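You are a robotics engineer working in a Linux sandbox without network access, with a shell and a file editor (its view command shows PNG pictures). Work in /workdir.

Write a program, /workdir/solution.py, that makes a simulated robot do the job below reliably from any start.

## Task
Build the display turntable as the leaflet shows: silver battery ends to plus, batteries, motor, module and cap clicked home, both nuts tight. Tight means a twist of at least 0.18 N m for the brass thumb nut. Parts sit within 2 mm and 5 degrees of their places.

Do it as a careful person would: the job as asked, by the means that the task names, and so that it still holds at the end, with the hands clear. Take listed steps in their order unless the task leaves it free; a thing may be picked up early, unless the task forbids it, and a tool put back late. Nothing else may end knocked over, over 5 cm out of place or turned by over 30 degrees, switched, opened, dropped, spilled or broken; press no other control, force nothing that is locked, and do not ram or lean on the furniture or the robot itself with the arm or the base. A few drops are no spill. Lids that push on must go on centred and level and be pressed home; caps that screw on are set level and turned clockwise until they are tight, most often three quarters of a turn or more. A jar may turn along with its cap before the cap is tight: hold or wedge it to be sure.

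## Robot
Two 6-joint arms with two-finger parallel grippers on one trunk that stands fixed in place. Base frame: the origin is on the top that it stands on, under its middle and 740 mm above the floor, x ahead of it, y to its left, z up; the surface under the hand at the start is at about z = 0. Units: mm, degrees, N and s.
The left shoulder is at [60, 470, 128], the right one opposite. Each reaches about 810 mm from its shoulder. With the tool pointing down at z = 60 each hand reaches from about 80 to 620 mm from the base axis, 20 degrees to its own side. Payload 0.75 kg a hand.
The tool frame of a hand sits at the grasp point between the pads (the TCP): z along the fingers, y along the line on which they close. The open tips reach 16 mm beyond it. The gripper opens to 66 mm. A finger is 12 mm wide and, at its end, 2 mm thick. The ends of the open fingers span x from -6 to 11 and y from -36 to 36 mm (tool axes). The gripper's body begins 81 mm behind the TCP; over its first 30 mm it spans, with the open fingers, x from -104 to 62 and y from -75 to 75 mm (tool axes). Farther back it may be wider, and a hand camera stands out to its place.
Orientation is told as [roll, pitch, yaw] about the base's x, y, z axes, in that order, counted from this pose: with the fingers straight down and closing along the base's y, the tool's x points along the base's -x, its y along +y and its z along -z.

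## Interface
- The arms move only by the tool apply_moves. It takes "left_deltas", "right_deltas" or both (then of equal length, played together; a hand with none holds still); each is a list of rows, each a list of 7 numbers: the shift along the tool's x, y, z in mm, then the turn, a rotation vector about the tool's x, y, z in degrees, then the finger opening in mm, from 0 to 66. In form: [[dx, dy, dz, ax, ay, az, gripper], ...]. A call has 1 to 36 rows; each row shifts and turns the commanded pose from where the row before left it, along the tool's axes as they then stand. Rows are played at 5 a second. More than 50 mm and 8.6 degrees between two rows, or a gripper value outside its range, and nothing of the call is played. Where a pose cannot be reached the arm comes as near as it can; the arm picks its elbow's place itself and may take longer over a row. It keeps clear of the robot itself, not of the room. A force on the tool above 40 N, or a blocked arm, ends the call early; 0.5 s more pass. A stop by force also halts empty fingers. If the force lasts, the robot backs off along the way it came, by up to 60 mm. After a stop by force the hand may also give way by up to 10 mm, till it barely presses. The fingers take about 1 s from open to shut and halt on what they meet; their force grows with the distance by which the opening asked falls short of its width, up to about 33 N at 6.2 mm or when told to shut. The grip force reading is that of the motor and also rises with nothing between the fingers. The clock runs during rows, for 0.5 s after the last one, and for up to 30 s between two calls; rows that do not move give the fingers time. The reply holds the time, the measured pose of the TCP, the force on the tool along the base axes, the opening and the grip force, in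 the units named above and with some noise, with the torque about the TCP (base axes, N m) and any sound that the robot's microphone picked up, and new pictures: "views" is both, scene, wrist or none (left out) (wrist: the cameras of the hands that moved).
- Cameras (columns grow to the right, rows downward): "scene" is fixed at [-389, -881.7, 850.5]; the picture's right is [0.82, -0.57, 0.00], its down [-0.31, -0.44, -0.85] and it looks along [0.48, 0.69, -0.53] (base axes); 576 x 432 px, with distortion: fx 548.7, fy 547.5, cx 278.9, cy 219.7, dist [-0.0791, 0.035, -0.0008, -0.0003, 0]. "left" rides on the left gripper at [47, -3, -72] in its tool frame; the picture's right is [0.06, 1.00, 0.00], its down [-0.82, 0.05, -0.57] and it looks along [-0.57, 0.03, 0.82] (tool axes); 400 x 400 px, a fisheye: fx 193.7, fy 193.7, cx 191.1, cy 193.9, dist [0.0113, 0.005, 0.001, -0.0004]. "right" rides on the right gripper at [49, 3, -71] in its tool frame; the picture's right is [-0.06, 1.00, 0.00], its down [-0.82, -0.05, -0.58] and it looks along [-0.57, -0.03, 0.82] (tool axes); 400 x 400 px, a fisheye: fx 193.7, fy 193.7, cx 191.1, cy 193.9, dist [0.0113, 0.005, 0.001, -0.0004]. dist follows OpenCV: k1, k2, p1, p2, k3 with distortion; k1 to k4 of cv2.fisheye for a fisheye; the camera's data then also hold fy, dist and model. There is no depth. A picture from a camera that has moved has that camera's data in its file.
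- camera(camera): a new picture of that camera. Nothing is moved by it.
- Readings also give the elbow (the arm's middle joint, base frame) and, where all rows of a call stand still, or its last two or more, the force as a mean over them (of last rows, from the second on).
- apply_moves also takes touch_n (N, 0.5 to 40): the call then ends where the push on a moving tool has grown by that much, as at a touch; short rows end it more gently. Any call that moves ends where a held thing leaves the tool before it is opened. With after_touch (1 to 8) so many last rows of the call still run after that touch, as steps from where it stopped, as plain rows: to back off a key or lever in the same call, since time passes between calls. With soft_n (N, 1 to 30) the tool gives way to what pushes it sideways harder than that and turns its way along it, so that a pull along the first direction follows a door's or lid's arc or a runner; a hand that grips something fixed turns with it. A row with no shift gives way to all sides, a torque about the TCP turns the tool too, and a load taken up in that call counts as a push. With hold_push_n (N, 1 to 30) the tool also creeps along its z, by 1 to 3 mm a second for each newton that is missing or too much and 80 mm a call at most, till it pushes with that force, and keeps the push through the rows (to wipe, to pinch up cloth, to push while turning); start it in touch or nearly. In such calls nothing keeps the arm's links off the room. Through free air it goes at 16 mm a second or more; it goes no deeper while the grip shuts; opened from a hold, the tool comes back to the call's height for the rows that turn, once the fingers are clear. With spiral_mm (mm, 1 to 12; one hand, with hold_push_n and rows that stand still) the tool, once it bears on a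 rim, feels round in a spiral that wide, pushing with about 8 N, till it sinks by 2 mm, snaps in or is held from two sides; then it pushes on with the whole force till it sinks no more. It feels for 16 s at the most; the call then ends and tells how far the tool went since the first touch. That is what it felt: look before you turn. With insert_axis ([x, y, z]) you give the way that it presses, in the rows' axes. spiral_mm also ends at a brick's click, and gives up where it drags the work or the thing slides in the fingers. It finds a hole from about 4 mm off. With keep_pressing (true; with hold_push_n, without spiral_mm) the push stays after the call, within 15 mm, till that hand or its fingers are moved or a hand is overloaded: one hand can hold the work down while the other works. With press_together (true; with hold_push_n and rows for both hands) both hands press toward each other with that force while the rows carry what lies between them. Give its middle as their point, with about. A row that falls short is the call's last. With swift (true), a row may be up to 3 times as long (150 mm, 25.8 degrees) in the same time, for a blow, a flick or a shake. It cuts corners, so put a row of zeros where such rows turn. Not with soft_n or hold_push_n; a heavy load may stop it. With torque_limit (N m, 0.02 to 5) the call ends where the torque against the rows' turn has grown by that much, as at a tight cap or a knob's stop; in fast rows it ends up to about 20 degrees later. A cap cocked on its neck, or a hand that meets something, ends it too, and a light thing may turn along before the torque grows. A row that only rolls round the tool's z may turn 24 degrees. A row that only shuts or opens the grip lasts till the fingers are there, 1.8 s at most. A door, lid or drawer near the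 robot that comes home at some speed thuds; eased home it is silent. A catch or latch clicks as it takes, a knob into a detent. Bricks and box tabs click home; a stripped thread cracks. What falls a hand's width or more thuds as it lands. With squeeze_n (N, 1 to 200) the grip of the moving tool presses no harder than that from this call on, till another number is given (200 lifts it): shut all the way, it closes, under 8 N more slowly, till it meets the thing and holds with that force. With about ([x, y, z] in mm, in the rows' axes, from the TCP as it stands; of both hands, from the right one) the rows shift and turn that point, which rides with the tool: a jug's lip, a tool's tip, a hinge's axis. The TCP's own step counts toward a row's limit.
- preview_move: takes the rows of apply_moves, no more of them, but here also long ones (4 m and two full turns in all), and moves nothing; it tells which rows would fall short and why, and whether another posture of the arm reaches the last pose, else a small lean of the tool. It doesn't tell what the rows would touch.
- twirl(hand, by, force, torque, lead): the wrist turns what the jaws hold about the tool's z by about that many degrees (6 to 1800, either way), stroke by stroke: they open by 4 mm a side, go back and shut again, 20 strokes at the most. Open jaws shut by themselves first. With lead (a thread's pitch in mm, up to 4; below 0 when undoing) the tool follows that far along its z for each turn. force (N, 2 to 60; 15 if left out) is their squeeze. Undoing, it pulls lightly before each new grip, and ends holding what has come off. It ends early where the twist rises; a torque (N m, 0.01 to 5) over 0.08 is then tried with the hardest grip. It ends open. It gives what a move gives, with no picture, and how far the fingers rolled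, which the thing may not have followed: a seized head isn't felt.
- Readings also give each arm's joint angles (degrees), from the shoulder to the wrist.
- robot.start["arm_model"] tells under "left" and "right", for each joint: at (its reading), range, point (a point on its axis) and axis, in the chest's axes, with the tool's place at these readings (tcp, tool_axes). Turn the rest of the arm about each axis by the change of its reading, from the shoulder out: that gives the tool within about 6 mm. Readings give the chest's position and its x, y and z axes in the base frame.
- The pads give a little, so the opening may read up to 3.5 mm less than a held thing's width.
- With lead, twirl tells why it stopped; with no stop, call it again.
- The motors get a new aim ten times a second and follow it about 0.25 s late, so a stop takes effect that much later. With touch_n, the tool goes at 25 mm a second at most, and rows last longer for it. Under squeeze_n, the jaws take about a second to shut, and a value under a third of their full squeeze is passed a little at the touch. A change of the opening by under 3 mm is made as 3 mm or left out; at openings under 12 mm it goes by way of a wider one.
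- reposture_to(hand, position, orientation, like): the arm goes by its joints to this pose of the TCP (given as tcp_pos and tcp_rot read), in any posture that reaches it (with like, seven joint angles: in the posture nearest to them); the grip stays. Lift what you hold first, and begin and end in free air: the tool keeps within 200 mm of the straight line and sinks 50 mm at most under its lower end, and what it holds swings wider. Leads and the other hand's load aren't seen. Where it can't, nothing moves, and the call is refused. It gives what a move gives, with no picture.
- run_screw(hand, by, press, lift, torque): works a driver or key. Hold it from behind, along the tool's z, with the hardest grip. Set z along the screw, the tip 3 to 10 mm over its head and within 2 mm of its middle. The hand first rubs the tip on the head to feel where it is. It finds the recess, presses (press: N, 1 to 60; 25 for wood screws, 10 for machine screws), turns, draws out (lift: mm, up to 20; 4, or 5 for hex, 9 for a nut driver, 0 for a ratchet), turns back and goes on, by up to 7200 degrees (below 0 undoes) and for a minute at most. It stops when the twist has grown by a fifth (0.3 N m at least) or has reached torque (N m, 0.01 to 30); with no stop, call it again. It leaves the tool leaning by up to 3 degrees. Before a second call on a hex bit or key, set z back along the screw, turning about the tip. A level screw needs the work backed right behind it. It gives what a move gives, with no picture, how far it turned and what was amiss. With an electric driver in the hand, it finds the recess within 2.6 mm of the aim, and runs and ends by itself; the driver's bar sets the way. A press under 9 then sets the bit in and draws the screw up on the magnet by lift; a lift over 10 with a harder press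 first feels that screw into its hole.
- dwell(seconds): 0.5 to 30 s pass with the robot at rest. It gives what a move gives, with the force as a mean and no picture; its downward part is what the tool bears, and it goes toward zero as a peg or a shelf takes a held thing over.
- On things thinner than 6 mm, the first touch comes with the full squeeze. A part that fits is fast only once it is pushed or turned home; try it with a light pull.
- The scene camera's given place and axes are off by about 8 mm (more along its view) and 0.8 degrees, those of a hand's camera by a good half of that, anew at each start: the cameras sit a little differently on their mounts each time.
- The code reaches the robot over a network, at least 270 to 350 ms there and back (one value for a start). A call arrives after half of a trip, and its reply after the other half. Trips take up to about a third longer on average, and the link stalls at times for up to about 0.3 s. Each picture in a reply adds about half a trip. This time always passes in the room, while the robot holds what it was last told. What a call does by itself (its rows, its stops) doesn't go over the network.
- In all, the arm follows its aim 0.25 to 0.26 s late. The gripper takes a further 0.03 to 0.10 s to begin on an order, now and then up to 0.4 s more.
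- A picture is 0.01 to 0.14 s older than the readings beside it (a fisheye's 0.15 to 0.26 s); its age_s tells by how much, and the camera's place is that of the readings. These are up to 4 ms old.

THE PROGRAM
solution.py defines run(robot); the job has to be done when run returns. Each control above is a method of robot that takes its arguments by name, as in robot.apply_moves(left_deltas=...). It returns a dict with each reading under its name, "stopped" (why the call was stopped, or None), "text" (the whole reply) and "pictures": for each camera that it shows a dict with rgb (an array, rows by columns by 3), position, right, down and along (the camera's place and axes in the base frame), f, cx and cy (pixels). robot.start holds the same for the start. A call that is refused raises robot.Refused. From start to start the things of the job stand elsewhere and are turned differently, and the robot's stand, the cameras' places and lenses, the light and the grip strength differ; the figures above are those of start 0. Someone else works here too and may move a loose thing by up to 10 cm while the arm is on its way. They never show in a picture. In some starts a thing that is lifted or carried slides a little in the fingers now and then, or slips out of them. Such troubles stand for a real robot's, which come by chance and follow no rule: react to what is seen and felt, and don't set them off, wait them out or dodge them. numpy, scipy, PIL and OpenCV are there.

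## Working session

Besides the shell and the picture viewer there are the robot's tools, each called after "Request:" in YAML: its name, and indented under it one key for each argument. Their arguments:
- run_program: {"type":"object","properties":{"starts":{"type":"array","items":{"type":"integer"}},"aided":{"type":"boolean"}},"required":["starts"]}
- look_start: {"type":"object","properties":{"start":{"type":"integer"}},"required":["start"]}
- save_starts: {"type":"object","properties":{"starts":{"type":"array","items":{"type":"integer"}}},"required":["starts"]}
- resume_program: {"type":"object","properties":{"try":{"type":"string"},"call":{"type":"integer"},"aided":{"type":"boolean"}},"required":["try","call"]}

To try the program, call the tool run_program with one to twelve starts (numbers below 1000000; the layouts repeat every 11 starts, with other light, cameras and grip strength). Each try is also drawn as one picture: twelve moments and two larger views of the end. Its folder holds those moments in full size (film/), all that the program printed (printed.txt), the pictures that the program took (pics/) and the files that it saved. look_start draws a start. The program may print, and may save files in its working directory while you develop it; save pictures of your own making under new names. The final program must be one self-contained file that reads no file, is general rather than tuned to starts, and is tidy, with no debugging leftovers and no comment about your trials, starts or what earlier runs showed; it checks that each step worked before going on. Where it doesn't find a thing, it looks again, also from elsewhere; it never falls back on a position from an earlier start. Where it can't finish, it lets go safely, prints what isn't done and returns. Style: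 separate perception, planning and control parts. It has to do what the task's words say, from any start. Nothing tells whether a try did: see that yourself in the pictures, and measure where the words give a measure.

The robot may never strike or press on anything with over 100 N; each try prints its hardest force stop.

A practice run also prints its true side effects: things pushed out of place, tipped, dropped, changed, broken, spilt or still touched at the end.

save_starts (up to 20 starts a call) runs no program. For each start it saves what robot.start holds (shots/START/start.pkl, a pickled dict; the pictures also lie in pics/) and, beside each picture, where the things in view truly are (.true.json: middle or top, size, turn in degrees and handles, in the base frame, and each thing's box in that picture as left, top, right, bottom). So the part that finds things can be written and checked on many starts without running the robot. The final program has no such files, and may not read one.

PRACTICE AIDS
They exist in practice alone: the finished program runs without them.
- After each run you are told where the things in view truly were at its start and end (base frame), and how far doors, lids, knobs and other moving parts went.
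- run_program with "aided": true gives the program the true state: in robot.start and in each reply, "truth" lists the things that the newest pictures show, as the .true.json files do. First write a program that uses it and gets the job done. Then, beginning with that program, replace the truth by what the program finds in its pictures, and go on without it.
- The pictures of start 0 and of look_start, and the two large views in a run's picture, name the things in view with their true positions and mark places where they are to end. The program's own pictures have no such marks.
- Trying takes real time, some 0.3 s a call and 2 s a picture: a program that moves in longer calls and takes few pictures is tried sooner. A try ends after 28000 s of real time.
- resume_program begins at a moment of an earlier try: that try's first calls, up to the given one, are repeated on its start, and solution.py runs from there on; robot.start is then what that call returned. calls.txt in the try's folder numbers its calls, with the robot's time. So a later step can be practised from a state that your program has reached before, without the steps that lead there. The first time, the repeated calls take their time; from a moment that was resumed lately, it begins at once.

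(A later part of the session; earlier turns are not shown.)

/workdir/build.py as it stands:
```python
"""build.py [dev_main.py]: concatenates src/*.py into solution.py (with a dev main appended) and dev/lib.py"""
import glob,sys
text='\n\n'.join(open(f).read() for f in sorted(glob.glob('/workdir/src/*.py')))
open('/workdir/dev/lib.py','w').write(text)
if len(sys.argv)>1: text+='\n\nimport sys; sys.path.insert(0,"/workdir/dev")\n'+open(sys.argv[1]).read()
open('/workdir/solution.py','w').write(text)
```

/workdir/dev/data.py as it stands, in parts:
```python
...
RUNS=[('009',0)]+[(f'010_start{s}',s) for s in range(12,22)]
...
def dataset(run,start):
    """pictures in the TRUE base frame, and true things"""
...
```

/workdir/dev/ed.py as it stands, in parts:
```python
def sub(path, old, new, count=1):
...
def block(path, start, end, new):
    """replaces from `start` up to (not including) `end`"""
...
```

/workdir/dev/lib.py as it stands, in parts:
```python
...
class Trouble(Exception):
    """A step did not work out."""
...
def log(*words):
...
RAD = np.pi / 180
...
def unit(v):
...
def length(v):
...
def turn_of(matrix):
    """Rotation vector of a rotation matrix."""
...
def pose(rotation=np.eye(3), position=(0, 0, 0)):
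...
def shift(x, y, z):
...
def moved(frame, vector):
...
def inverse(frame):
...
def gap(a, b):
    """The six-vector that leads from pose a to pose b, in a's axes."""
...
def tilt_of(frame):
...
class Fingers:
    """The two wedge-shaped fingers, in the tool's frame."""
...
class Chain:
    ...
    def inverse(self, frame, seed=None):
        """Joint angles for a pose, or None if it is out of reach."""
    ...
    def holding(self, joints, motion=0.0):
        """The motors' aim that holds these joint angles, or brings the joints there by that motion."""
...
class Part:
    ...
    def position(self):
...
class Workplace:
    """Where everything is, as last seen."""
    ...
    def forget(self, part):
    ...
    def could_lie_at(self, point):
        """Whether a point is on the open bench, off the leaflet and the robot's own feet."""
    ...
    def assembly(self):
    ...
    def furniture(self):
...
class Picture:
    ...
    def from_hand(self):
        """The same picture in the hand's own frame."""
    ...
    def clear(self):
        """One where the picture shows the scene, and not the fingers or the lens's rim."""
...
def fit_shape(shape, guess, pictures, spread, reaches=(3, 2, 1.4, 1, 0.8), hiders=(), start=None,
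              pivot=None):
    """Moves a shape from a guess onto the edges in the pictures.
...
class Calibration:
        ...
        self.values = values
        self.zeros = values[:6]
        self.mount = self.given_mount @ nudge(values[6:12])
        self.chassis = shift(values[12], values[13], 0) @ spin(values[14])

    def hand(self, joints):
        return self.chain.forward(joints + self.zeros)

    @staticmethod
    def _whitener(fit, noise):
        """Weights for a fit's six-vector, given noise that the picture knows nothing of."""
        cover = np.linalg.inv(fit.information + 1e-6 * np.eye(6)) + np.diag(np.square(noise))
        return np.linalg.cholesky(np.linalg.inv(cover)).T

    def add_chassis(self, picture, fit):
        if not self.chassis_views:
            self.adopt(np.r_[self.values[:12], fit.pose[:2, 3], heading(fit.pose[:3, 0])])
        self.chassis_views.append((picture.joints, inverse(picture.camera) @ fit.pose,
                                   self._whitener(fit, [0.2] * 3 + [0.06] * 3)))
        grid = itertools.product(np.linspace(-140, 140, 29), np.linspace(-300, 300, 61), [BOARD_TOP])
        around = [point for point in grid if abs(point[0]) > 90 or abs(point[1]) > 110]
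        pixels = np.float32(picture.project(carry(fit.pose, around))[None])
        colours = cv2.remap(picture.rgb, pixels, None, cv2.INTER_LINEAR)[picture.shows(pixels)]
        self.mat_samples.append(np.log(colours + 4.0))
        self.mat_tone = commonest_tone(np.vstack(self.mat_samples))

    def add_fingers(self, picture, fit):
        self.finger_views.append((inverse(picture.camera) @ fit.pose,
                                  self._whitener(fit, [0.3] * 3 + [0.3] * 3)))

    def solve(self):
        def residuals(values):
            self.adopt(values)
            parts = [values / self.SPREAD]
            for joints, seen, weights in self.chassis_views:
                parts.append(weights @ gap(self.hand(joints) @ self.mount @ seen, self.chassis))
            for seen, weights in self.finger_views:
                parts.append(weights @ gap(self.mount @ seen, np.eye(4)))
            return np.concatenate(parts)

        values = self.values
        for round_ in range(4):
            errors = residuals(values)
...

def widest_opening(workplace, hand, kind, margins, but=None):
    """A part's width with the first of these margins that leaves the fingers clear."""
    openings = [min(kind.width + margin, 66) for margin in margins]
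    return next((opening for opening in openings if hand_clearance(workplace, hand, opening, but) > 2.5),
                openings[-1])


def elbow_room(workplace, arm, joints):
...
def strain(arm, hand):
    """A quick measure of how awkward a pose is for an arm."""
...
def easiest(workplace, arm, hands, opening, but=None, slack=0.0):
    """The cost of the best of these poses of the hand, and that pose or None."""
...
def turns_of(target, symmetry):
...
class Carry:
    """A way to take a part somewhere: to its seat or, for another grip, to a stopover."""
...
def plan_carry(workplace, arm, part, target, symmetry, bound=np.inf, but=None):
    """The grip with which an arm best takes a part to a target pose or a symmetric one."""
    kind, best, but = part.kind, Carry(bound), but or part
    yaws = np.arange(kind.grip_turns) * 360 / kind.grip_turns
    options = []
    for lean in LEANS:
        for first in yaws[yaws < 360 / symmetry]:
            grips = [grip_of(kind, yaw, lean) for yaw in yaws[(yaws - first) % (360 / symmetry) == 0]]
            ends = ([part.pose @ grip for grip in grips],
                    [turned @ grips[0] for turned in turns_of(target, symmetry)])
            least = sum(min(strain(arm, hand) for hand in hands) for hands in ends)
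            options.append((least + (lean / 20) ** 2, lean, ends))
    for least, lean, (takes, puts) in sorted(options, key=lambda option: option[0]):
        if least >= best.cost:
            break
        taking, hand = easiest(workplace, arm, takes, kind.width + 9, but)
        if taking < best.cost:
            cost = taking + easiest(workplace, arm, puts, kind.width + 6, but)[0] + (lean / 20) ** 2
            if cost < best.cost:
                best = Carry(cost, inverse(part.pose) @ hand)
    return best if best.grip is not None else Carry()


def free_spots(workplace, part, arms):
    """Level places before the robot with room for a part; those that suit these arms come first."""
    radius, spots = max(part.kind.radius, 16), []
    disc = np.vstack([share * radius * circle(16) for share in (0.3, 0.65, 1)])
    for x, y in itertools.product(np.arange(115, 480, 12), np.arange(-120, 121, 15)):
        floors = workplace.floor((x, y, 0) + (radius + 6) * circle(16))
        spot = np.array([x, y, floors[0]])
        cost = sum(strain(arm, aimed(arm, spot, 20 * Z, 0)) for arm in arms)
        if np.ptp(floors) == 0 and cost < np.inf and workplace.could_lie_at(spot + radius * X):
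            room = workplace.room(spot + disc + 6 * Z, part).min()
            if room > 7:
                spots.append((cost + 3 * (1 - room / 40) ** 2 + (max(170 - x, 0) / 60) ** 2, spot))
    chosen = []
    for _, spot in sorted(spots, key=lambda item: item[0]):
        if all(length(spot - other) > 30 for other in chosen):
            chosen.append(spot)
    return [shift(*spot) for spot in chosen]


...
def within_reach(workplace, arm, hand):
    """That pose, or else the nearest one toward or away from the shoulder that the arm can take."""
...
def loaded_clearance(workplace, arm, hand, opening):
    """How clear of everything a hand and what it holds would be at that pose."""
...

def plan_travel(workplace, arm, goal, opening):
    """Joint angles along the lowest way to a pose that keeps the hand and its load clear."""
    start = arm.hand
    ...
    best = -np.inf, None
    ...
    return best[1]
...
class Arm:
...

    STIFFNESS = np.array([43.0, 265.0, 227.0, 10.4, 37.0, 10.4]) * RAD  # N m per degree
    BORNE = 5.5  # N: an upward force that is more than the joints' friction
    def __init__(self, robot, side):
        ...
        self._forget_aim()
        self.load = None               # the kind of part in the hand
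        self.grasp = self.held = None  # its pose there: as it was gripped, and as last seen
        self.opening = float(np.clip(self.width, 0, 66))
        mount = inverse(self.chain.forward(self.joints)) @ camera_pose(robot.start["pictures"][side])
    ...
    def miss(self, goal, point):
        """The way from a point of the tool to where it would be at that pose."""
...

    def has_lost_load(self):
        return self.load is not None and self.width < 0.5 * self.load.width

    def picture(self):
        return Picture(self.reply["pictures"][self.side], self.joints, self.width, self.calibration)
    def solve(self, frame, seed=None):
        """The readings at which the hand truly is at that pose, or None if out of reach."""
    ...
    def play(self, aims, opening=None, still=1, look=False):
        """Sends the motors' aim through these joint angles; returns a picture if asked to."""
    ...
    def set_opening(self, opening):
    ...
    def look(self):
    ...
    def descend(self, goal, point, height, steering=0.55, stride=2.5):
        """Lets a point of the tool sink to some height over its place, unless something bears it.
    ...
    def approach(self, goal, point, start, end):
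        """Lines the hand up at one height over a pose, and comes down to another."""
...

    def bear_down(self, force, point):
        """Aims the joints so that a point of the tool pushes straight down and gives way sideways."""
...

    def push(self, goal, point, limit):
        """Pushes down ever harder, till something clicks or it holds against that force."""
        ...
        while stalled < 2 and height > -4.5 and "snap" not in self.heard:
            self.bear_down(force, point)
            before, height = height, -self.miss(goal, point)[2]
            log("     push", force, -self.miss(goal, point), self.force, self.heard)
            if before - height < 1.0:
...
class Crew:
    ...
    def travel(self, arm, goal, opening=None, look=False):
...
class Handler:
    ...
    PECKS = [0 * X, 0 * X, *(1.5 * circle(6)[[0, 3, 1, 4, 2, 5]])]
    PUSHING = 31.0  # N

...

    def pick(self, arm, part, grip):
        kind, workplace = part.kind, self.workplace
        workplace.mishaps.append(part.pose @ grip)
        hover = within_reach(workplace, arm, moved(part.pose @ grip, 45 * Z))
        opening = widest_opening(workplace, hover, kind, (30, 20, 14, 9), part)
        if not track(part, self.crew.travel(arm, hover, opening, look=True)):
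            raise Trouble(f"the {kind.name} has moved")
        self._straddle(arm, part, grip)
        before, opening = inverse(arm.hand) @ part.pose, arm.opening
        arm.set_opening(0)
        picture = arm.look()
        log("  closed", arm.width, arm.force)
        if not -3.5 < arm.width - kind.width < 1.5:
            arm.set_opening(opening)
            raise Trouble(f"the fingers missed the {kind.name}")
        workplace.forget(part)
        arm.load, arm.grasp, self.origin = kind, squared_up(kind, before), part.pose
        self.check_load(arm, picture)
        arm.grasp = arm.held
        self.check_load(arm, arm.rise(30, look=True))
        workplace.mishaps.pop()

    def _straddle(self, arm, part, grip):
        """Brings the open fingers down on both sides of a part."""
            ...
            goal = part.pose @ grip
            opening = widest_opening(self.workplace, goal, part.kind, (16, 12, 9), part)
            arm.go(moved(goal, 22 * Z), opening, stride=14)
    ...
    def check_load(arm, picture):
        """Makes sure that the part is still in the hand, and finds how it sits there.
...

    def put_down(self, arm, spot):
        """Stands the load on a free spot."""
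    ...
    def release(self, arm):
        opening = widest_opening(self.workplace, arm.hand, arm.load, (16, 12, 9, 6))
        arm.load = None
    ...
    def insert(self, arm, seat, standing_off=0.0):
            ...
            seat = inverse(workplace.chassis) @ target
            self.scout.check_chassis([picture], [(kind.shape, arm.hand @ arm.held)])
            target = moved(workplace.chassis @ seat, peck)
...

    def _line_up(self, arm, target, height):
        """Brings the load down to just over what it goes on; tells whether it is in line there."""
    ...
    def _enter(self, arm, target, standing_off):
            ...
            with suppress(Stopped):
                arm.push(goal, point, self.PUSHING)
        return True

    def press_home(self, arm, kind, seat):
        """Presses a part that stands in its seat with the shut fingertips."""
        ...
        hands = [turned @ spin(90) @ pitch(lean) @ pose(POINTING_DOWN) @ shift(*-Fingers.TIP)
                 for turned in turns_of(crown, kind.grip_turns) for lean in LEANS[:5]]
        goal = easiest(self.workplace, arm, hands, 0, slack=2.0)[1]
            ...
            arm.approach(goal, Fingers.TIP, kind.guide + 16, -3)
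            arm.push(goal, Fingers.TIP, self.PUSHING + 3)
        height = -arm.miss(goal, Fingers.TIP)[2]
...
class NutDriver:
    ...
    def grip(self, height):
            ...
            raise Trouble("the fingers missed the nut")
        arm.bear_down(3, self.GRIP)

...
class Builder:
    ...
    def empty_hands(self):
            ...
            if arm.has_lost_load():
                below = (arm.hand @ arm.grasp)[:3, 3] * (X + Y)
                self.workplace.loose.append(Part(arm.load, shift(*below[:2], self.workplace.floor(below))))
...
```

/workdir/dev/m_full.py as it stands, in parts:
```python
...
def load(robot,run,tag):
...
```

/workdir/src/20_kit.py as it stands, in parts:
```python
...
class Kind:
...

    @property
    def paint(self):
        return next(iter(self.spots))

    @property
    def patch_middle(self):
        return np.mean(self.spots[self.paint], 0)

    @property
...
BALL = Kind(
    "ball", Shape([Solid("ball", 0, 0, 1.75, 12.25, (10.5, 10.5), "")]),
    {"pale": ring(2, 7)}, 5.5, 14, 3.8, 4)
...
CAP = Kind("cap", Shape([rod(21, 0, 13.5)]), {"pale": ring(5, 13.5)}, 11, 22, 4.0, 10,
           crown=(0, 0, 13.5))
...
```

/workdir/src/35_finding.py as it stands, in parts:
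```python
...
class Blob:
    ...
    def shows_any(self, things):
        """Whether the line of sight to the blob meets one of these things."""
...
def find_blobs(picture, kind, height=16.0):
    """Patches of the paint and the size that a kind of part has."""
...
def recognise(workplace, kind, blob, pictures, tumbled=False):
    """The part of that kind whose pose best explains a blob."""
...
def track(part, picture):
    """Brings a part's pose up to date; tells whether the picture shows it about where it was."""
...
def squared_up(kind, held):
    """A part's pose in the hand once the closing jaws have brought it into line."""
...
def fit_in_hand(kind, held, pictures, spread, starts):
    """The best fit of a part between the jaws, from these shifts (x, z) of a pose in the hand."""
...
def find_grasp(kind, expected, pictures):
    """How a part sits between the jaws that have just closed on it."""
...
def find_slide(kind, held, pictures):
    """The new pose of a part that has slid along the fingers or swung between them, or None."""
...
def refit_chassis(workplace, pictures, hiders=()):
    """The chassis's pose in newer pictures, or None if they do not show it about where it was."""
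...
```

```bash
cd /workdir
cd dev && cat > e100.py <<'EOF'
from ed import *
# ---- control
sub('50_control','[43.0, 265.0, 227.0, 10.4, 37.0, 10.4]','[90.0, 250.0, 220.0, 45.0, 86.0, 20.0]')
sub('50_control','''        self.load = None               # the kind of part in the hand
        self.grasp = self.held = None  # its pose there: as it was gripped, and as last seen
''','''        self.load = self.held = None  # the kind of part in the hand, and its pose there
''')
sub('50_control','''    def has_lost_load(self):
        return self.load is not None and self.width < 0.5 * self.load.width
''','''    @property
    def span(self):
        """The load's width between the jaws."""
        return self.load.span(inverse(self.held))

    def has_lost_load(self):
        return self.load is not None and self.width < 0.5 * self.span
''')
block('50_control','    def bear_down(self','    def push(self','''    def bear_down(self, goal, point, force):
        """Has a point of the tool push straight down and give way sideways, turned as at that pose."""
        jacobian = self.jacobian(point)
        upright = np.linalg.solve(jacobian, np.r_[0, 0, 0, turn_of(goal[:3, :3] @ self.hand[:3, :3].T)])
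        lead = jacobian[2] * -force / (1000 * RAD * self.STIFFNESS)
        sinking = np.linalg.solve(jacobian, np.r_[-Z, 0, 0, 0])
        self.play([self.chain.holding(self.joints + upright, sinking) + lead])

''')
sub('50_control','self.bear_down(force, point)','self.bear_down(goal, point, force)')
sub('50_control','''log("     push", force, -self.miss(goal, point), self.force, self.heard)''','''log("     push", force, -self.miss(goal, point), turn_of(self.hand[:3, :3] @ goal[:3, :3].T), self.force, self.heard)''')
sub('70_builder','arm.bear_down(3, self.GRIP)','arm.bear_down(arm.hand, self.GRIP, 3)')
# ---- planning
sub('40_planning','''def widest_opening(workplace, hand, kind, margins, but=None):''','''def widest_opening(workplace, hand, width, margins, but=None):''')
sub('40_planning','min(kind.width + margin, 66)','min(width + margin, 66)')
block('40_planning','            least = sum(min(strain','def free_spots','''            width = kind.span(grips[0])
            oddness = (lean / 20) ** 2 + 2 * (width > kind.width)
            least = oddness + sum(min(strain(arm, hand) for hand in hands) for hands in ends)
            options.append((least, oddness, width, ends))
    for least, oddness, width, (takes, puts) in sorted(options, key=lambda option: option[0]):
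        if least >= best.cost:
            break
        taking, hand = easiest(workplace, arm, takes, width + 9, but)
        if taking < best.cost:
            cost = oddness + taking + easiest(workplace, arm, puts, width + 6, but)[0]
            if cost < best.cost:
                best = Carry(cost, inverse(part.pose) @ hand)
    return best if best.grip is not None else Carry()


''')
block('40_planning','def plan_travel(',None,'''def detours(workplace, arm, ends):
    """Lists of stops from one pose to another: ever higher, then also ever wider round the mast."""
    low, high = sorted(end[2, 3] for end in ends)
    for berth, height in itertools.product((0, 200, 260), [low, *(high + np.arange(0, 180, 20))]):
        legs = []
        for end in ends:
            rise, spot = height - end[2, 3], end[:3, 3] * (X + Y)
            swerve = (berth - length(spot)) * unit(spot + 60 * X)
            steps = [rise * Z] * int(rise > 3) + [max(rise, 0) * Z + swerve] * (length(spot) < berth)
            legs.append([within_reach(workplace, arm, moved(end, step)) for step in steps])
        yield legs[0] + legs[1][::-1] + [ends[1]]


def plan_travel(workplace, arm, goal, opening):
    """Joint angles along the first way to a pose that keeps the hand and its load clear."""
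    ends = (arm.hand, goal)
    needed = min(loaded_clearance(workplace, arm, end, opening) for end in ends) - 1
    best = -np.inf, None
    for way in filter(None, map(arm.route, detours(workplace, arm, ends))):
        margin = np.inf
        for joints in way:
            hand = arm.calibration.hand(joints)
            aside = min(length((hand - end)[:2, 3]) + length(gap(hand, end)[3:]) for end in ends)
            margin = min(margin, elbow_room(workplace, arm, joints) + 4,
                         loaded_clearance(workplace, arm, hand, opening) - min(needed + 0.5 * aside, 22))
            if margin < best[0]:
                break
        if margin >= 0:
            return way
        best = max(best, (margin, way), key=lambda item: item[0])
    log("  tight travel", best[0])
    if best[0] < -12:
        raise Trouble(f"the {arm.side} arm finds no clear way to {goal[:3, 3].round()}")
    return best[1]
''')
# ---- handler
sub('70_builder','PUSHING = 31.0','PUSHING = 33.0')
block('70_builder','    def pick(self','    def _straddle(','''    def pick(self, arm, part, grip):
        kind, workplace = part.kind, self.workplace
        workplace.mishaps.append(part.pose @ grip)
        hover = within_reach(workplace, arm, moved(part.pose @ grip, 45 * Z))
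        opening = widest_opening(workplace, hover, kind.span(grip), (30, 20, 14, 9), part)
        if not track(part, self.crew.travel(arm, hover, opening, look=True)):
            raise Trouble(f"the {kind.name} has moved")
        self._straddle(arm, part, grip)
        before, opening = inverse(arm.hand) @ part.pose, arm.opening
        arm.set_opening(0)
        pictures = [arm.look()]
        log("  closed", arm.width, arm.force)
        if not -3.5 < arm.width - kind.span(grip) < 1.5:
            arm.set_opening(opening)
            raise Trouble(f"the fingers missed the {kind.name}")
        workplace.forget(part)
        arm.load, arm.held, self.origin = kind, squared_up(kind, before), part.pose
        pictures.append(arm.rise(30, look=True))
        arm.check_hold()
        arm.held = find_grasp(kind, arm.held, pictures)
        workplace.mishaps.pop()

''')
sub('70_builder','widest_opening(self.workplace, goal, part.kind, (16, 12, 9), part)','widest_opening(self.workplace, goal, part.kind.span(grip), (16, 12, 9), part)')
sub('50_control','''    def picture(self):''','''    def check_hold(self):
        if self.has_lost_load():
            raise Trouble(f"the {self.load.name} has slipped out")

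    def picture(self):''')
block('70_builder','    @staticmethod\n    def check_load(','    def put_down(','''    @staticmethod
    def has_slid(arm, picture):
        """Looks at the load, and once more if it seems to have slid; notes how it sits now."""
        arm.check_hold()
        if find_slide(arm.load, arm.held, [picture]) is None:
            return False
        held = find_slide(arm.load, arm.held, [picture, arm.rise(15, look=True)])
        if held is not None:
            log("  SLID", gap(arm.held, held))
            arm.held = held
        return held is not None

    def bring(self, arm, target, symmetry, height):
        """Takes the load to some height over a target; returns the turn of it chosen, and a picture."""
        for _ in range(3):
            hands = [turned @ inverse(arm.held) for turned in turns_of(target, symmetry)]
            goal = easiest(self.workplace, arm, hands, arm.span + 4, slack=2.0)[1]
            if goal is None:
                raise Trouble(f"the {arm.load.name} cannot be put there as it is held")
            turned = goal @ arm.held
            picture = self.crew.travel(arm, within_reach(self.workplace, arm, moved(goal, height * Z)), look=True)
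            if not self.has_slid(arm, picture):
                break
        return turned, picture

''')
sub('70_builder','widest_opening(self.workplace, arm.hand, arm.load, (16, 12, 9, 6))','widest_opening(self.workplace, arm.hand, arm.span, (16, 12, 9, 6))')
sub('70_builder','[(kind.shape, arm.hand @ arm.held)])','[(kind.shape, picture.hand @ arm.held)])')
block('70_builder','    def _line_up(','    def press_home(','''    @staticmethod
    def _line_up(arm, target, height):
        """Brings the load down to just over what it goes on; tells whether it is in line there."""
        goal, point, guide = target @ inverse(arm.held), arm.held[:3, 3], arm.load.guide
        for _ in range(3):
            arm.approach(goal, point, height, guide + 1.5)
            arm.check_hold()
            log("  at", -arm.miss(goal, point))
            if length(arm.miss(goal, point)[:2]) < 1.1:
                return True
            arm.rise(height - guide + 3)
        return False

    def _enter(self, arm, target, standing_off):
        """Lets the load down, and pushes it if it has to click; tells whether it went on."""
        kind, goal, point = arm.load, target @ inverse(arm.held), arm.held[:3, 3]
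        height = arm.descend(goal, point, -3.5 if kind.clicks else standing_off - 3, steering=0, stride=2)
        log("  down", height, arm.heard)
        arm.check_hold()
        if not kind.clicks:
            return height < max(standing_off + 2.2, 4.5)
        if height < kind.guide + 1:
            with suppress(Stopped):
                arm.push(goal, point, self.PUSHING)
        return "snap" in arm.heard or -arm.miss(goal, point)[2] < 1.5

''')
sub('70_builder','turns_of(crown, kind.grip_turns)','turns_of(crown, 2 if kind.length else 24)')
sub('70_builder','self.PUSHING + 3)','self.PUSHING)')
sub('70_builder','(arm.hand @ arm.grasp)','(arm.hand @ arm.held)')
EOF
python3 e100.py && cat ih.py t77.py && grep -n "grasp" ../src/*.py
```

```text
from dbg import *
lib.log=lambda *a: None
class Cal:
    def __init__(s,d): s.d=d; s.mount=inverse(d['hand'])@d['camera']; s.mat_tone=d['mat']
    def hand(s,j): return s.d['hand']
def inhand(kinds=None,pat='*'):
    for f in sorted(glob.glob(f'/workdir/dev/inhand_{pat}.pkl')):
        for d in pickle.load(open(f,'rb')):
            if kinds is None or d['kind'] in kinds:
                d['k']=KINDS[d['kind']]; d['p']=Picture(d['shot'],d['joints'],d['width'],Cal(d)); yield d
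def groups(kinds=None,pat='*'):
    grp=[]
    for d in inhand(kinds,pat):
        if grp and (d['run']!=grp[-1]['run'] or d['kind']!=grp[-1]['kind'] or d['n']-grp[-1]['n']>22): yield grp; grp=[]
        grp.append(d)
    if grp: yield grp
MID={'battery':7,'module':8.75,'motor':12.5,'ball':7}
PADS=shift(*Fingers.PAD)
def mid(k,fr): return carry(fr,(0,0,MID.get(k.name,k.height/2)))
def truth(g):
    T=np.array([d['truth'] for d in g[2:] if d['truth'] is not None and abs(d['truth'][0])<5]); return np.median(T,0) if len(T) else np.zeros(3)
from ih import *
rng=np.random.default_rng(0); info=[]
lib.log=lambda *a: info.append(a)
stat={}
for g in groups([k for k in KINDS if k!='ball']):
    k=g[0]['k']; h=find_grasp(k,g[0]['grasp'],[d['p'] for d in g[:2]]); T=truth(g); s=''
    for d in g[2:8]:
        r=find_slide(k,h,[d['p']]); a=info[-1]
        if r is not None: s+=f" SLID{d['n']}{a[1][[0,2,4]].round(1)}{a[2]:.2f}/{a[3]:.2f}"
    d=g[min(2,len(g)-1)]; t=''
    for dz,sw in ((2.5,0),(4.5,0),(-3,0),(0,8),(3,-14)):
        if k.marks and sw: continue
        wrong=inverse(PADS@shift(0,0,dz)@pitch(sw)@inverse(PADS))@h
        r=find_slide(k,wrong,[d['p']]); e=None if r is None else gap(h,r)
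        t+=' -' if r is None else f" {length(e[:2]):.1f}/{e[2]:.1f}/{length(e[3:]):.0f}"
    print(g[0]['run'][-2:],g[0]['n'],k.name[:6],'T-h',(T-mid(k,h)).round(1),'|',t,'|',s,flush=True)
../src/35_finding.py:169:def find_grasp(kind, expected, pictures):
../src/70_builder.py:35:        arm.held = find_grasp(kind, arm.held, pictures)
```

```bash
cd /workdir/dev && cat > e101.py <<'EOF'
from ed import *
block('35_finding','def fit_in_hand(','def refit_chassis(','''def fit_in_hand(kind, held, pictures, spread, starts, reaches=(2.5, 2, 1.4, 1, 0.8)):
    """The best fit of a part between the jaws, from these shifts (x, z) of a pose in the hand."""
    views, pads = [picture.from_hand() for picture in pictures], shift(*Fingers.PAD)
    return max((fit_shape(kind.marks or kind.shape, held, views, spread, reaches,
                          start=shift(x, 0, z) @ held, pivot=pads) for x, z in starts),
               key=lambda fit: fit.score)


def find_grasp(kind, expected, pictures):
    """How a part sits between the jaws that have just closed on it."""
    swing = 0.1 if kind.marks else 1
    return fit_in_hand(kind, expected, pictures, (1, 0.3, 0.5, swing / 2, swing, swing),
                       [(0, 0), (2, 0), (-2, 0)]).pose


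def find_slide(kind, held, pictures):
    """The new pose of a part that has slid along the fingers or swung between them, or None."""
    if kind is BALL:  # it mirrors whatever is near, and its seat is wide
        return None
    firm = fit_in_hand(kind, held, pictures, (0.05, 0.05, 0.05, 0.05, 0.05, 0.05), [(0, 0)], (0.8,))
    slid = fit_in_hand(kind, held, pictures, (0.3, 0.2, 4, 0.1, 0.1 if kind.marks else 8, 0.3),
                       [(0, z) for z in (0, 2.5, 5, 7.5, -3)])
    way = gap(held, slid.pose)
    log("  inhand", way, firm.score, slid.score)
    clearly = slid.score > max(firm.score + 0.14, 0.4) and (length(way[:3]) > 1.5 or length(way[3:]) > 4)
    return slid.pose if clearly else None


''')
EOF
python3 e101.py && cd .. && python3 build.py >/dev/null && cd dev && time python3 t77.py 2>&1 | cut -c1-170
```

```text
13 90 batter T-h [-0.3  0.4 -2. ] |  0.1/0.1/1 0.1/0.2/1 0.1/-0.1/1 0.1/-0.0/1 0.1/0.1/0 | 
13 179 batter T-h [ 0.1  0.9 -2.2] |  0.1/0.1/1 0.1/0.2/1 0.1/-0.1/1 - 0.1/0.1/0 | 
13 228 module T-h [-0.3  0.4 -2. ] |  0.2/0.4/0 0.2/0.4/0 0.2/0.3/0 0.2/0.3/0 0.3/0.4/0 | 
16 61 batter T-h [ 0.   0.3 -2. ] |  0.2/0.3/1 0.2/0.4/1 0.1/0.2/1 0.1/0.2/1 0.2/0.3/1 | 
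16 222 batter T-h [ 0.3 -0.2 -0.6] |  0.0/0.0/0 0.0/0.0/0 0.0/-0.0/0 0.1/-0.1/0 0.1/0.0/1 | 
16 250 batter T-h [ 0.2  0.  -1.3] |  0.1/0.1/0 0.1/0.1/0 0.1/0.1/0 0.1/0.1/0 0.2/0.2/0 | 
18 58 batter T-h [ 0.   0.7 -2.3] |  0.0/0.3/1 0.1/0.4/1 0.0/0.1/1 0.0/0.2/1 0.0/0.3/1 | 
18 96 batter T-h [ 0.7 -0.3 -2. ] |  0.3/0.4/0 0.3/0.4/0 0.3/0.4/1 0.3/0.4/0 0.4/0.4/1 | 
18 135 module T-h [-0.1  0.6  0.4] |  0.4/-1.8/3 0.4/-1.9/3 0.6/-1.5/3 0.5/-1.7/3 0.4/-1.9/4 |  SLID137[-0.5 -1.7  3.3]0.56/0.71 SLID143[-0.4 -1.7  2.5]0.45/0.64 SLID151[
18 239 motor T-h [-0.2  0.2 -0.7] |  0.2/-0.2/1 0.2/-0.2/1 0.2/-0.2/1 0.2/-0.2/1 0.3/-0.1/1 | 
18 280 white  T-h [ 0.4 -0.5 -2.4] |  0.1/-0.1/0 0.1/-0.0/0 0.1/-0.2/0 | 
18 398 yellow T-h [ 0.  -0.5 -1.5] |  0.0/-0.1/0 0.0/-0.1/0 0.1/-0.2/0 | 
18 495 blue g T-h [ 1.8 -1.6 -0.1] |  0.0/0.0/0 0.1/0.1/0 0.0/-0.1/0 | 
18 526 blue g T-h [ 0.7 -0.3 -2. ] |  0.0/0.1/0 0.1/0.2/0 0.0/0.0/0 | 
18 578 red ge T-h [-0.3 -2.   1.8] |  0.1/-0.1/0 0.1/-0.1/0 0.1/-0.2/0 | 
18 608 red ge T-h [ 1.6  0.3 -2.2] |  0.0/0.1/0 0.1/0.1/0 0.0/0.1/0 | 
18 650 top pl T-h [-0.3 -0.   0.1] |  0.1/-0.1/0 0.1/-0.1/0 0.1/-0.1/0 0.1/0.8/2 - | 
18 704 nut T-h [ 0.4  0.5 -1.7] |  0.1/-0.1/0 0.1/-0.0/0 0.1/-0.1/0 0.1/-0.1/0 0.1/-0.1/0 | 
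18 877 nut T-h [ 1.1 -0.1 -1.8] |  0.1/0.1/0 0.1/0.1/0 0.1/-0.0/0 - 0.2/0.1/0 | 
18 1239 platte T-h [ 1.9 -2.3  0.8] |  0.0/-0.0/0 0.0/-0.0/0 0.0/-0.0/0 0.0/-0.0/0 0.1/-1.1/2 | 
19 74 batter T-h [-0.1 -0.1 -2. ] |  0.1/0.3/1 0.1/0.4/1 0.1/0.2/1 0.1/0.2/1 0.1/0.3/1 | 
19 205 batter T-h [ 0.1 -0.3 -0.9] |  0.1/0.2/1 0.1/0.2/1 0.2/0.3/1 0.1/0.3/1 0.2/0.3/1 | 
19 232 batter T-h [ 0.6 -0.5 -0.9] |  0.1/0.1/0 0.1/0.1/0 0.0/0.0/0 0.1/0.1/0 0.1/0.2/0 | 
19 278 module T-h [-0.3  0.1 -1.2] |  0.1/-0.0/2 0.1/-0.0/2 0.2/0.1/2 - 0.1/0.1/2 | 
19 316 motor T-h [-1.4  0.2  0.6] |  0.1/-0.0/0 0.0/0.0/0 - 0.1/-0.1/0 0.1/-0.0/0 | 
19 356 white  T-h [ 0.4  0.  -1.4] |  0.0/0.0/0 0.1/0.1/0 0.0/-0.1/0 | 
19 551 yellow T-h [-0.3 -0.1 -1.5] |  0.1/0.1/0 0.1/0.1/0 0.1/-0.0/0 | 
19 614 blue g T-h [ 0.5  0.1 -0.6] |  0.1/0.0/0 0.1/0.1/0 0.0/-0.1/0 | 
19 646 blue g T-h [ 0.2  0.4 -1.8] |  0.1/0.1/0 0.1/0.1/0 0.0/-0.0/0 | 
19 689 red ge T-h [-0.6 -0.  -0.9] |  0.0/0.0/0 - 0.0/-0.0/0 | 
19 721 red ge T-h [ 1.9 -0.1 -3.2] |  0.1/0.1/0 0.1/0.1/0 0.1/0.0/0 | 
19 775 top pl T-h [-0.2  0.4  0.3] |  0.0/-0.1/0 0.0/-0.1/0 0.1/-0.1/0 - - | 
19 826 nut T-h [ 0.6 -0.2 -1.7] |  0.2/0.4/0 0.2/0.4/0 0.2/0.2/0 - 0.2/0.3/0 | 
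19 935 nut T-h [ 0.5  0.3 -1.4] |  0.1/-0.0/1 0.0/0.1/1 0.1/-0.1/0 - 0.1/0.0/0 | 
19 1385 platte T-h [-0.  -0.6 -0.5] |  0.0/-0.1/0 0.0/-0.1/0 0.0/-0.2/0 0.1/0.2/2 0.1/-0.9/2 | 
19 1430 cap T-h [-0.   0.1 -0.7] |  0.1/-0.3/1 0.1/-0.3/1 0.1/-0.3/1 - 0.1/-0.3/1 | 
19 1461 cap T-h [ 1.1  0.  -2.3] |  0.3/-0.3/2 0.2/-0.3/2 0.5/-0.2/3 - 0.3/-0.5/3 | 
20 58 batter T-h [-0.7 -0.  -1.9] |  0.1/0.0/1 0.1/0.1/1 0.2/-0.2/1 - 0.1/0.1/1 | 
20 97 batter T-h [ 1.2  0.2 -0.8] |  0.0/-1.3/1 0.0/-1.3/1 - 0.0/-1.3/1 0.0/-1.3/1 | 
20 153 module T-h [ 1.1 -0.3 -0.6] |  0.1/0.3/0 0.2/0.4/1 0.1/0.1/0 0.3/0.2/1 0.2/-0.2/1 | 
20 184 module T-h [-0.3  0.3 -1.6] |  0.1/0.1/0 0.1/0.1/0 0.1/-0.0/0 0.1/0.0/0 0.1/0.0/0 | 
20 230 motor T-h [-0.3 -0.2 -0.8] |  0.0/-0.4/0 0.0/-0.3/0 0.0/-0.4/0 0.0/-0.4/0 0.1/-0.3/1 | 
20 271 white  T-h [ 0.3  0.2 -1.9] |  0.1/0.1/0 0.1/0.1/0 0.0/-0.1/0 | 
20 337 yellow T-h [-0.6 -0.3  0.2] |  0.0/0.1/0 0.0/0.1/0 0.0/-0.0/0 | 
20 376 blue g T-h [-0.1  0.  -1.3] |  0.0/0.1/0 0.1/0.1/0 0.0/-0.0/0 | 
20 432 red ge T-h [ 0.3  0.2 -3.8] |  0.1/0.1/0 0.1/0.1/0 - | 
20 465 red ge T-h [ 1.2 -0.4  2.4] |  0.3/-5.6/0 0.3/-5.6/0 0.3/-5.6/0 |  SLID467[-0.3 -5.6 -0. ]0.23/0.55 SLID473[-0.2 -5.6 -0. ]0.20/0.55
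20 505 top pl T-h [-0.4 -0.7  0.1] |  0.0/-0.0/0 0.0/-0.0/0 0.0/-0.1/0 0.0/-0.1/0 - | 
20 557 nut T-h [ 0.4 -0.6 -2.2] |  0.3/0.1/1 0.2/0.1/1 0.4/0.2/1 - 0.2/0.0/1 | 
20 664 nut T-h [ 0.4 -0.5 -2.2] |  0.3/0.1/1 0.3/0.1/0 0.3/0.1/1 0.3/0.1/1 0.5/0.2/1 | 
21 60 batter T-h [-0.3  0.4 -1.8] |  0.2/-0.0/0 0.2/0.0/0 0.2/-0.1/0 0.2/-0.1/0 0.2/0.0/0 | 
21 99 batter T-h [-0.2  0.3 -1.4] |  0.2/0.1/0 0.2/0.1/0 0.3/-0.1/1 - 0.2/0.1/0 | 
21 136 module T-h [-0.   0.2 -1. ] |  0.0/-0.1/1 0.1/-0.0/1 0.1/-0.2/1 0.0/-0.1/1 0.1/0.0/0 | 
real	0m22.984s
user	0m21.745s
sys	0m1.213s
```

```bash
cd /workdir/dev && ls ../shots | head -30 | tr '\n' ' '; sed -n 1,40p dbg.py; python3 -c "
import pickle
L=pickle.load(open('layouts.pkl','rb'))
print(L.keys()); print([(n,p[:3,3].round()) for n,p in L[0][1]])"; grep -n "no clear posture" -r ../runs/*/out.txt | head -3
```

```text
0 1 10 11 12 13 14 15 16 17 18 19 2 3 4 5 6 7 8 9 """helpers for full runs: R=Run('029_start14'); R.pic(n) -> Picture of call n; R.w(step)"""
from tools import *
import glob,pickle,lib
KINDS={k.name:k for k,_ in LEAFLET}
class U(pickle.Unpickler):
    def persistent_load(s,i): return None if i[0]=='robot' else getattr(lib,i[1]) if i[0]=='class' else KINDS[i[1]]
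class Run:
    def __init__(s,run,lo=0,hi=10**9):
        s.dir=glob.glob(f'/workdir/runs/{run}*')[0]; s.log={}; s.notes=[]
        with open(s.dir+'/log.pkl','rb') as f:
            while True:
                try: e=pickle.load(f)
                except (EOFError,pickle.UnpicklingError): break
                if e["name"].startswith("note"): s.notes.append(e)
                elif lo<=e["n"]<=hi and e["reply"]: s.log[e["n"]]=e
                if e['n']>hi: break
        s.b=s.state(min(int(p.split('_')[-1][:-4]) for p in glob.glob(s.dir+'/state_*.pkl')))
        s.arms={a.side:a for a in s.b.crew.arms}
    def state(s,i): return U(open(f'{s.dir}/state_{i}.pkl','rb')).load()
    def w(s,i): return s.state(i).crew.workplace
    def pic(s,n):
        r=s.log[n]['reply']; side=[k for k in r['pictures'] if k in s.arms][0]; a=s.arms[side]; a._take(r); p=a.picture(); p.side=side; p.n=n; p.truth=r.get('truth'); return p
    def pics(s,lo=0,hi=10**9): return [s.pic(n) for n,e in s.log.items() if lo<=n<=hi and n and e['reply'].get('pictures')]
    def hand(s,n,side): a=s.arms[side]; a._take(s.log[n]['reply']); return a.hand
dict_keys([0, 1, 2, 3, 4, 5, 6, 7, 8, 9, 10])
[('white gear', array([ 213., -245.,   10.])), ('yellow gear', array([210., -42.,  10.])), ('blue gear', array([ 283., -176.,   10.])), ('red gear', array([ 288., -263.,   10.])), ('top plate', array([372., 386.,  11.])), ('ball', array([249., 297.,  10.])), ('ball', array([262., 229.,  10.])), ('ball', array([180.,  25.,  10.])), ('battery', array([208., 523.,  -1.])), ('battery', array([188., 285.,   9.])), ('nut', array([241., 411.,  10.])), ('nut', array([183., 188.,  10.])), ('motor', array([224., 340.,  10.])), ('module', array([163., 120.,   8.]))]
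```

```bash
cd /workdir/dev && grep -l "layouts.pkl" *.py; python3 -c "
import pickle,collections
L=pickle.load(open('layouts.pkl','rb'))
for k in L: print(k,L[k][0][:2,3].round(),len(L[k][1]),[n for n in ('platter','cap') if n not in [a for a,_ in L[k][1]]])"; cat $(grep -l "layouts.pkl" *.py | head -1) | head -40; ls ../shots/0 ../shots/0/pics
```

```text
mk_layouts.py
0 [313. 110.] 14 ['platter', 'cap']
1 [363. 110.] 16 []
2 [363.  10.] 16 []
3 [313. -40.] 15 []
4 [313.  60.] 16 []
5 [363.  10.] 16 []
6 [313. -40.] 16 []
7 [363. 110.] 16 []
8 [363. 110.] 16 []
9 [363. 110.] 16 []
10 [313. -40.] 16 []
"""true layouts with perceived poses -> layouts.pkl"""
from data import *
lib.log=lambda *a: None
out={}
for run,start in RUNS:
    arms,P,T,C=dataset(run,start); w=Workplace(C); parts=[]
    for t in T:
        k=t['kind']; c=np.array(t['centre']); 
        if t['tilt']<4 or k is BALL or (k is BATTERY and t['tilt']<4):
            fr=shift(c[0],c[1],round(t['foot_top_z'][0]))@spin(t['yaw']); src='true'
            if k in (MODULE,PLATE,PLATTER,BATTERY): src='yaw?'
        else: fr=None; src='none'
        if src!='true':
            ps=sorted([p for p in P if p.tag not in('calib','') and length((p.eye-c)[:2])<160],key=lambda p:length(p.eye-c))[:3]
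            ps=[p for p in ps if p.side==ps[0].side]
            found=[q for q in take_stock(w,ps,[k],c) if q.kind is k and length((q.middle-c)[:2])<35]
            if not found and k is CAP: pass
            if found: fr=max(found,key=lambda q:q.score).pose; src='seen'
            uncache(ps)
        print(start%11,k.name,c,t['tilt'],t['yaw'],src,None if fr is None else (round(tilt_of(fr)),round(heading(fr[:3,0]))),flush=True)
        if fr is not None: parts.append((k.name,fr))
    out[start%11]=(C,parts)
    pickle.dump(out,open('layouts.pkl','wb'))
../shots/0:
pics
start.pkl

../shots/0/pics:
000_left.json
000_left.png
000_left.true.json
000_right.json
000_right.png
000_right.true.json
000_scene.json
000_scene.png
000_scene.true.json
```

```bash
cd /workdir/dev && cat data.py | head -40; cat > t80.py <<'EOF'
from data import *
lib.log=lambda *a: None
import pickle
L=pickle.load(open('layouts.pkl','rb'))
for run,start in RUNS:
    if start%11 not in (0,3): continue
    arms,P,T,C=dataset(run,start)
    for t in T:
        c=np.array(t['centre'])
        if not any(n==t['kind'].name and length(f[:2,3]-c[:2])<25 for n,f in L[start%11][1]):
            print(start,{k:v for k,v in t.items() if k!='kind'},[ (p.tag,p.side,round(length((p.eye-c)[:2])),round(p.eye[2])) for p in sorted(P,key=lambda p:length(p.eye-c))[:4]])
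EOF
python3 t80.py
```

```text
from tools import *
import json
WORDS={'battery':BATTERY,'module':MODULE,'motor':MOTOR,'white':WHITE,'yellow':YELLOW,'blue':BLUE,'red d':RED,'top plate':PLATE,'nut':NUT,'ball':BALL,'platter':PLATTER,'cap':CAP}
TRUE={0:(313,110),1:(363,110),7:(363,110),8:(363,110),9:(363,110),2:(363,10),5:(363,10),3:(313,-40),6:(313,-40),10:(313,-40),4:(313,60)}
RUNS=[('009',0)]+[(f'010_start{s}',s) for s in range(12,22)]
def kind_of(t):
    for k,v in WORDS.items():
        if k in t['name']: return v
def dataset(run,start):
    """pictures in the TRUE base frame, and true things"""
    arms,P=calibrated(run); C=shift(*TRUE[start%11],0)
    for s,a in arms.items():
        a.chain.relocate(C@inverse(a.calibration.chassis))
    for p in P: p.locate(arms[p.side].calibration)
    for s,a in arms.items():
        c=a.calibration
        for p in P:
            if p.side==s and p.tag=='calib': c.chassis_views=[0]; c.add_chassis(p,Fit(C,1,np.eye(6),1))
    T=[]
    for p in P:
        for t in p.truth or []:
            k=kind_of(t)
            if k and t['centre'][1]>-540 and not any(u['kind'] is k and length(np.subtract(u['centre'],t['centre']))<6 for u in T): T.append(dict(t,kind=k))
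    return arms,P,T,C
0 {'name': 'black platter', 'centre': [468.0, -258.0, 18.0], 'size': [140.0, 140.0, 17.0], 'yaw': -87.0, 'tilt': 8, 'foot_top_z': [0.0, 36.0]} [('part', 'right', 7, 145), ('part', 'right', 95, 118), ('part', 'right', 97, 119), ('part', 'right', 52, 156)]
0 {'name': 'silver centre cap', 'centre': [476.0, -141.0, 11.0], 'size': [22.0, 22.0, 13.0], 'yaw': 87.0, 'tilt': 90, 'foot_top_z': [-4.0, 26.0]} [('part', 'right', 55, 119), ('part', 'right', 61, 118), ('part', 'right', 65, 153), ('part', 'right', 110, 145)]
14 {'name': 'green battery', 'centre': [191.0, 273.0, 19.0], 'size': [50.0, 14.0, 14.0], 'yaw': 27.0, 'tilt': 4, 'foot_top_z': [10.0, 27.0]} [('part', 'left', 29, 114), ('part', 'left', 72, 97), ('part', 'left', 79, 108), ('part', 'left', 49, 130)]
```

View /workdir/start0/pics/000_scene.png

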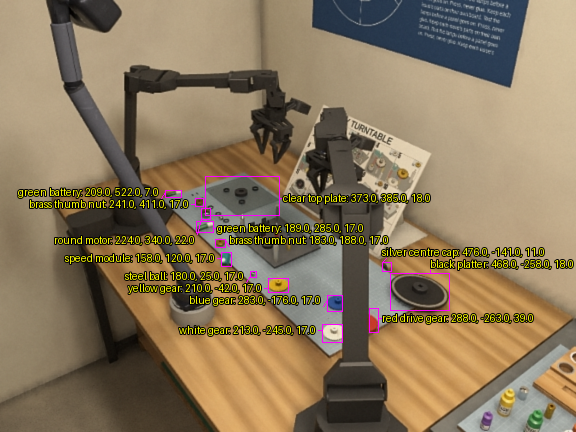

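```bash
cd /workdir/dev && cat tools.py | head -60; cat > t81.py <<'EOF'
from data import *
lib.log=lambda *a: None
ims=[]
for run,start,names in (('009',0,('platter','cap')),('010_start14',14,('battery',))):
    arms,P,T,C=dataset(run,start); w=Workplace(C)
    for t in T:
        if t['kind'].name in names and t['tilt']>3:
            k=t['kind']; c=np.array(t['centre'])
            ps=sorted([p for p in P if p.tag not in('calib','') and length((p.eye-c)[:2])<160],key=lambda p:length(p.eye-c))[:3]
            print(k.name,c,[(p.tag,p.eye.round()) for p in ps])
            for p in ps:
                bl=[b for b in find_blobs(p,k) if length((b.point-c)[:2])<60]
                print('  blobs',[(b.point.round(),round(b.strength,2),w.could_lie_at(b.point),b.shows_any(w.assembly()+w.furniture())) for b in bl])
                for b in bl[:2]:
                    r=recognise(w,k,b,ps); print('    ',r.position.round(),round(tilt_of(r.pose)),round(r.score,2))
                    if k is CAP: r=recognise(w,k,b,ps,True); print('    T',r.position.round(),round(tilt_of(r.pose)),round(r.score,2))
                ims.append(p.rgb)
cv2.imwrite('/workdir/pics/a.png',np.vstack([np.hstack(ims[i:i+3]) for i in range(0,9,3)])[...,::-1])
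EOF
python3 t81.py
```

```text
from lib import *
import lib, rec, pickle, time
np.set_printoptions(precision=2,suppress=True,linewidth=200)
class Fake:
    def __init__(s,start): s.start=start
def pictures_of(log):
    """arms, [(side, Picture, entry)]"""
    arms={s:Arm(Fake(log[0]['reply']),s) for s in('left','right')};out=[]
    for e in log:
        r=e['reply']
        if not r or 'left_tcp_pos' not in r: continue
        for s,c in r['pictures'].items():
            if s in arms:
                a=arms[s];a._take(r);out.append((s,Picture(c,a.joints,a.width,a.calibration),e))
    return arms,out
def draw(p,items,k=3,crop=True,size=None,pad=25):
    im=cv2.resize(p.rgb,None,fx=k,fy=k,interpolation=cv2.INTER_CUBIC);U=[]
    for it,col in zip(items,[(255,0,255),(0,255,0),(0,255,255),(255,255,0)]*9):
        sh,fr=it[:2];c=visible_contour(sh,fr,p,it[2] if len(it)>2 else ());uv=p.project(carry(fr,c[0]));U.append(uv)
        for a in uv: cv2.circle(im,tuple(((a+.5)*k-.5).round().astype(int)),1 if k>4 else 0,col,-1)
    if crop and len(U[0]):
        m=(U[0].min(0)+U[0].max(0))/2*k;h=int((np.ptp(U[0],axis=0).max()/2+pad)*k)
        im=cv2.getRectSubPix(im,(2*h,2*h),(float(round(m[0]))+.5,float(round(m[1]))+.5))
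    return cv2.resize(im,(size,size),interpolation=cv2.INTER_AREA) if size else im
def sheet(ims,cols,path='/workdir/pics/a.png'):
    ims=list(ims)
    while len(ims)%cols: ims.append(ims[0]*0)
    cv2.imwrite(path,np.vstack([np.hstack(ims[i:i+cols]) for i in range(0,len(ims),cols)])[:,:,::-1])
def label(im,t):
    im=np.ascontiguousarray(im);cv2.putText(im,t,(2,13),0,.45,(0,0,0),3);cv2.putText(im,t,(2,13),0,.45,(255,255,255),1);return im
def calibrated(run):
    """arms, pictures with the note of their call; calibration redone from 'calib' pictures"""
    import os
    log=rec.read(run);arms,P=pictures_of(log)
    notes={e['n']:e for e in log if e['name'].startswith('note')}
    cache=f'/workdir/dev/cal_{run}.pkl'
    if os.path.exists(cache): vals=pickle.load(open(cache,'rb'))
    else:
        vals={}
        for side,a in arms.items():
            c=a.calibration;ps=[(p,e) for s,p,e in P if s==side]
            f=find_fingers(ps[0][0]);c.add_fingers(ps[0][0],f);c.solve()
            for p,e in ps:
                if notes.get(e['n'],{}).get('name')!='note:calib': continue
                p.locate(c)
                f=(c.chassis_views and search_chassis(p,[c.chassis])) or search_chassis(p,chassis_guesses(p))
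                if f: c.add_chassis(p,f);c.solve()
            vals[side]=c.values
        pickle.dump(vals,open(cache,'wb'))
    out=[]
    for s,a in arms.items(): a.calibration.adopt(vals[s])
    for s,p,e in P:
        p.locate(arms[s].calibration);p.side=s;p.n=e['n'];n=notes.get(e['n'],{})
        p.tag=n.get('name','note:')[5:];p.thing=n.get('args',{}).get('thing');p.truth=e['reply'].get('truth');out.append(p)
    return arms,out
def crop(p,point,mm,size):
    uv=p.project(np.array(point,float));h=mm/length(p.eye-point)*p.focal[0]
    k=size/(2*h);M=np.array([[k,0,size/2-k*uv[0]],[0,k,size/2-k*uv[1]]])
    return cv2.warpAffine(p.rgb,M,(size,size),flags=cv2.INTER_CUBIC)
def uncache(ps):
platter [ 468. -258.   18.] [('part', array([ 467., -251.,  145.])), ('part', array([ 424., -174.,  118.])), ('part', array([ 428., -169.,  119.]))]
  blobs [(array([ 509., -229.,   16.]), 0.71, True, False)]
     [ 514. -230.    9.] 8 0.7
  blobs []
  blobs []
cap [ 476. -141.   11.] [('part', array([ 428., -169.,  119.])), ('part', array([ 424., -174.,  118.])), ('part', array([ 422., -177.,  153.]))]
  blobs [(array([ 477., -179.,   16.]), 0.26, True, False), (array([ 501., -112.,   16.]), 0.7, False, True)]
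     [ 468. -175.    6.] 59 0.13
    T [ 478. -166.    6.] 85 0.22
     [ 503. -112.   -1.] 0 0.36
    T [ 493. -114.   11.] 92 0.55
  blobs [(array([ 501., -112.,   16.]), 0.72, False, True)]
     [ 503. -112.   -1.] 0 0.35
    T [ 493. -114.   11.] 92 0.55
  blobs [(array([ 490., -171.,   16.]), 0.26, True, False), (array([ 502., -113.,   16.]), 0.68, False, True)]
     [ 491. -171.   -0.] 0 0.1
    T [ 485. -163.    7.] 85 0.23
     [ 503. -112.   -1.] 0 0.32
    T [ 493. -114.   11.] 92 0.54
battery [191. 273.  19.] [('part', array([168., 255., 114.])), ('part', array([240., 220.,  97.])), ('part', array([158., 201., 108.]))]
  blobs [(array([189., 268.,  16.]), 0.32, True, False)]
     [185. 268.  10.] 0 0.16
  blobs []
  blobs []
```

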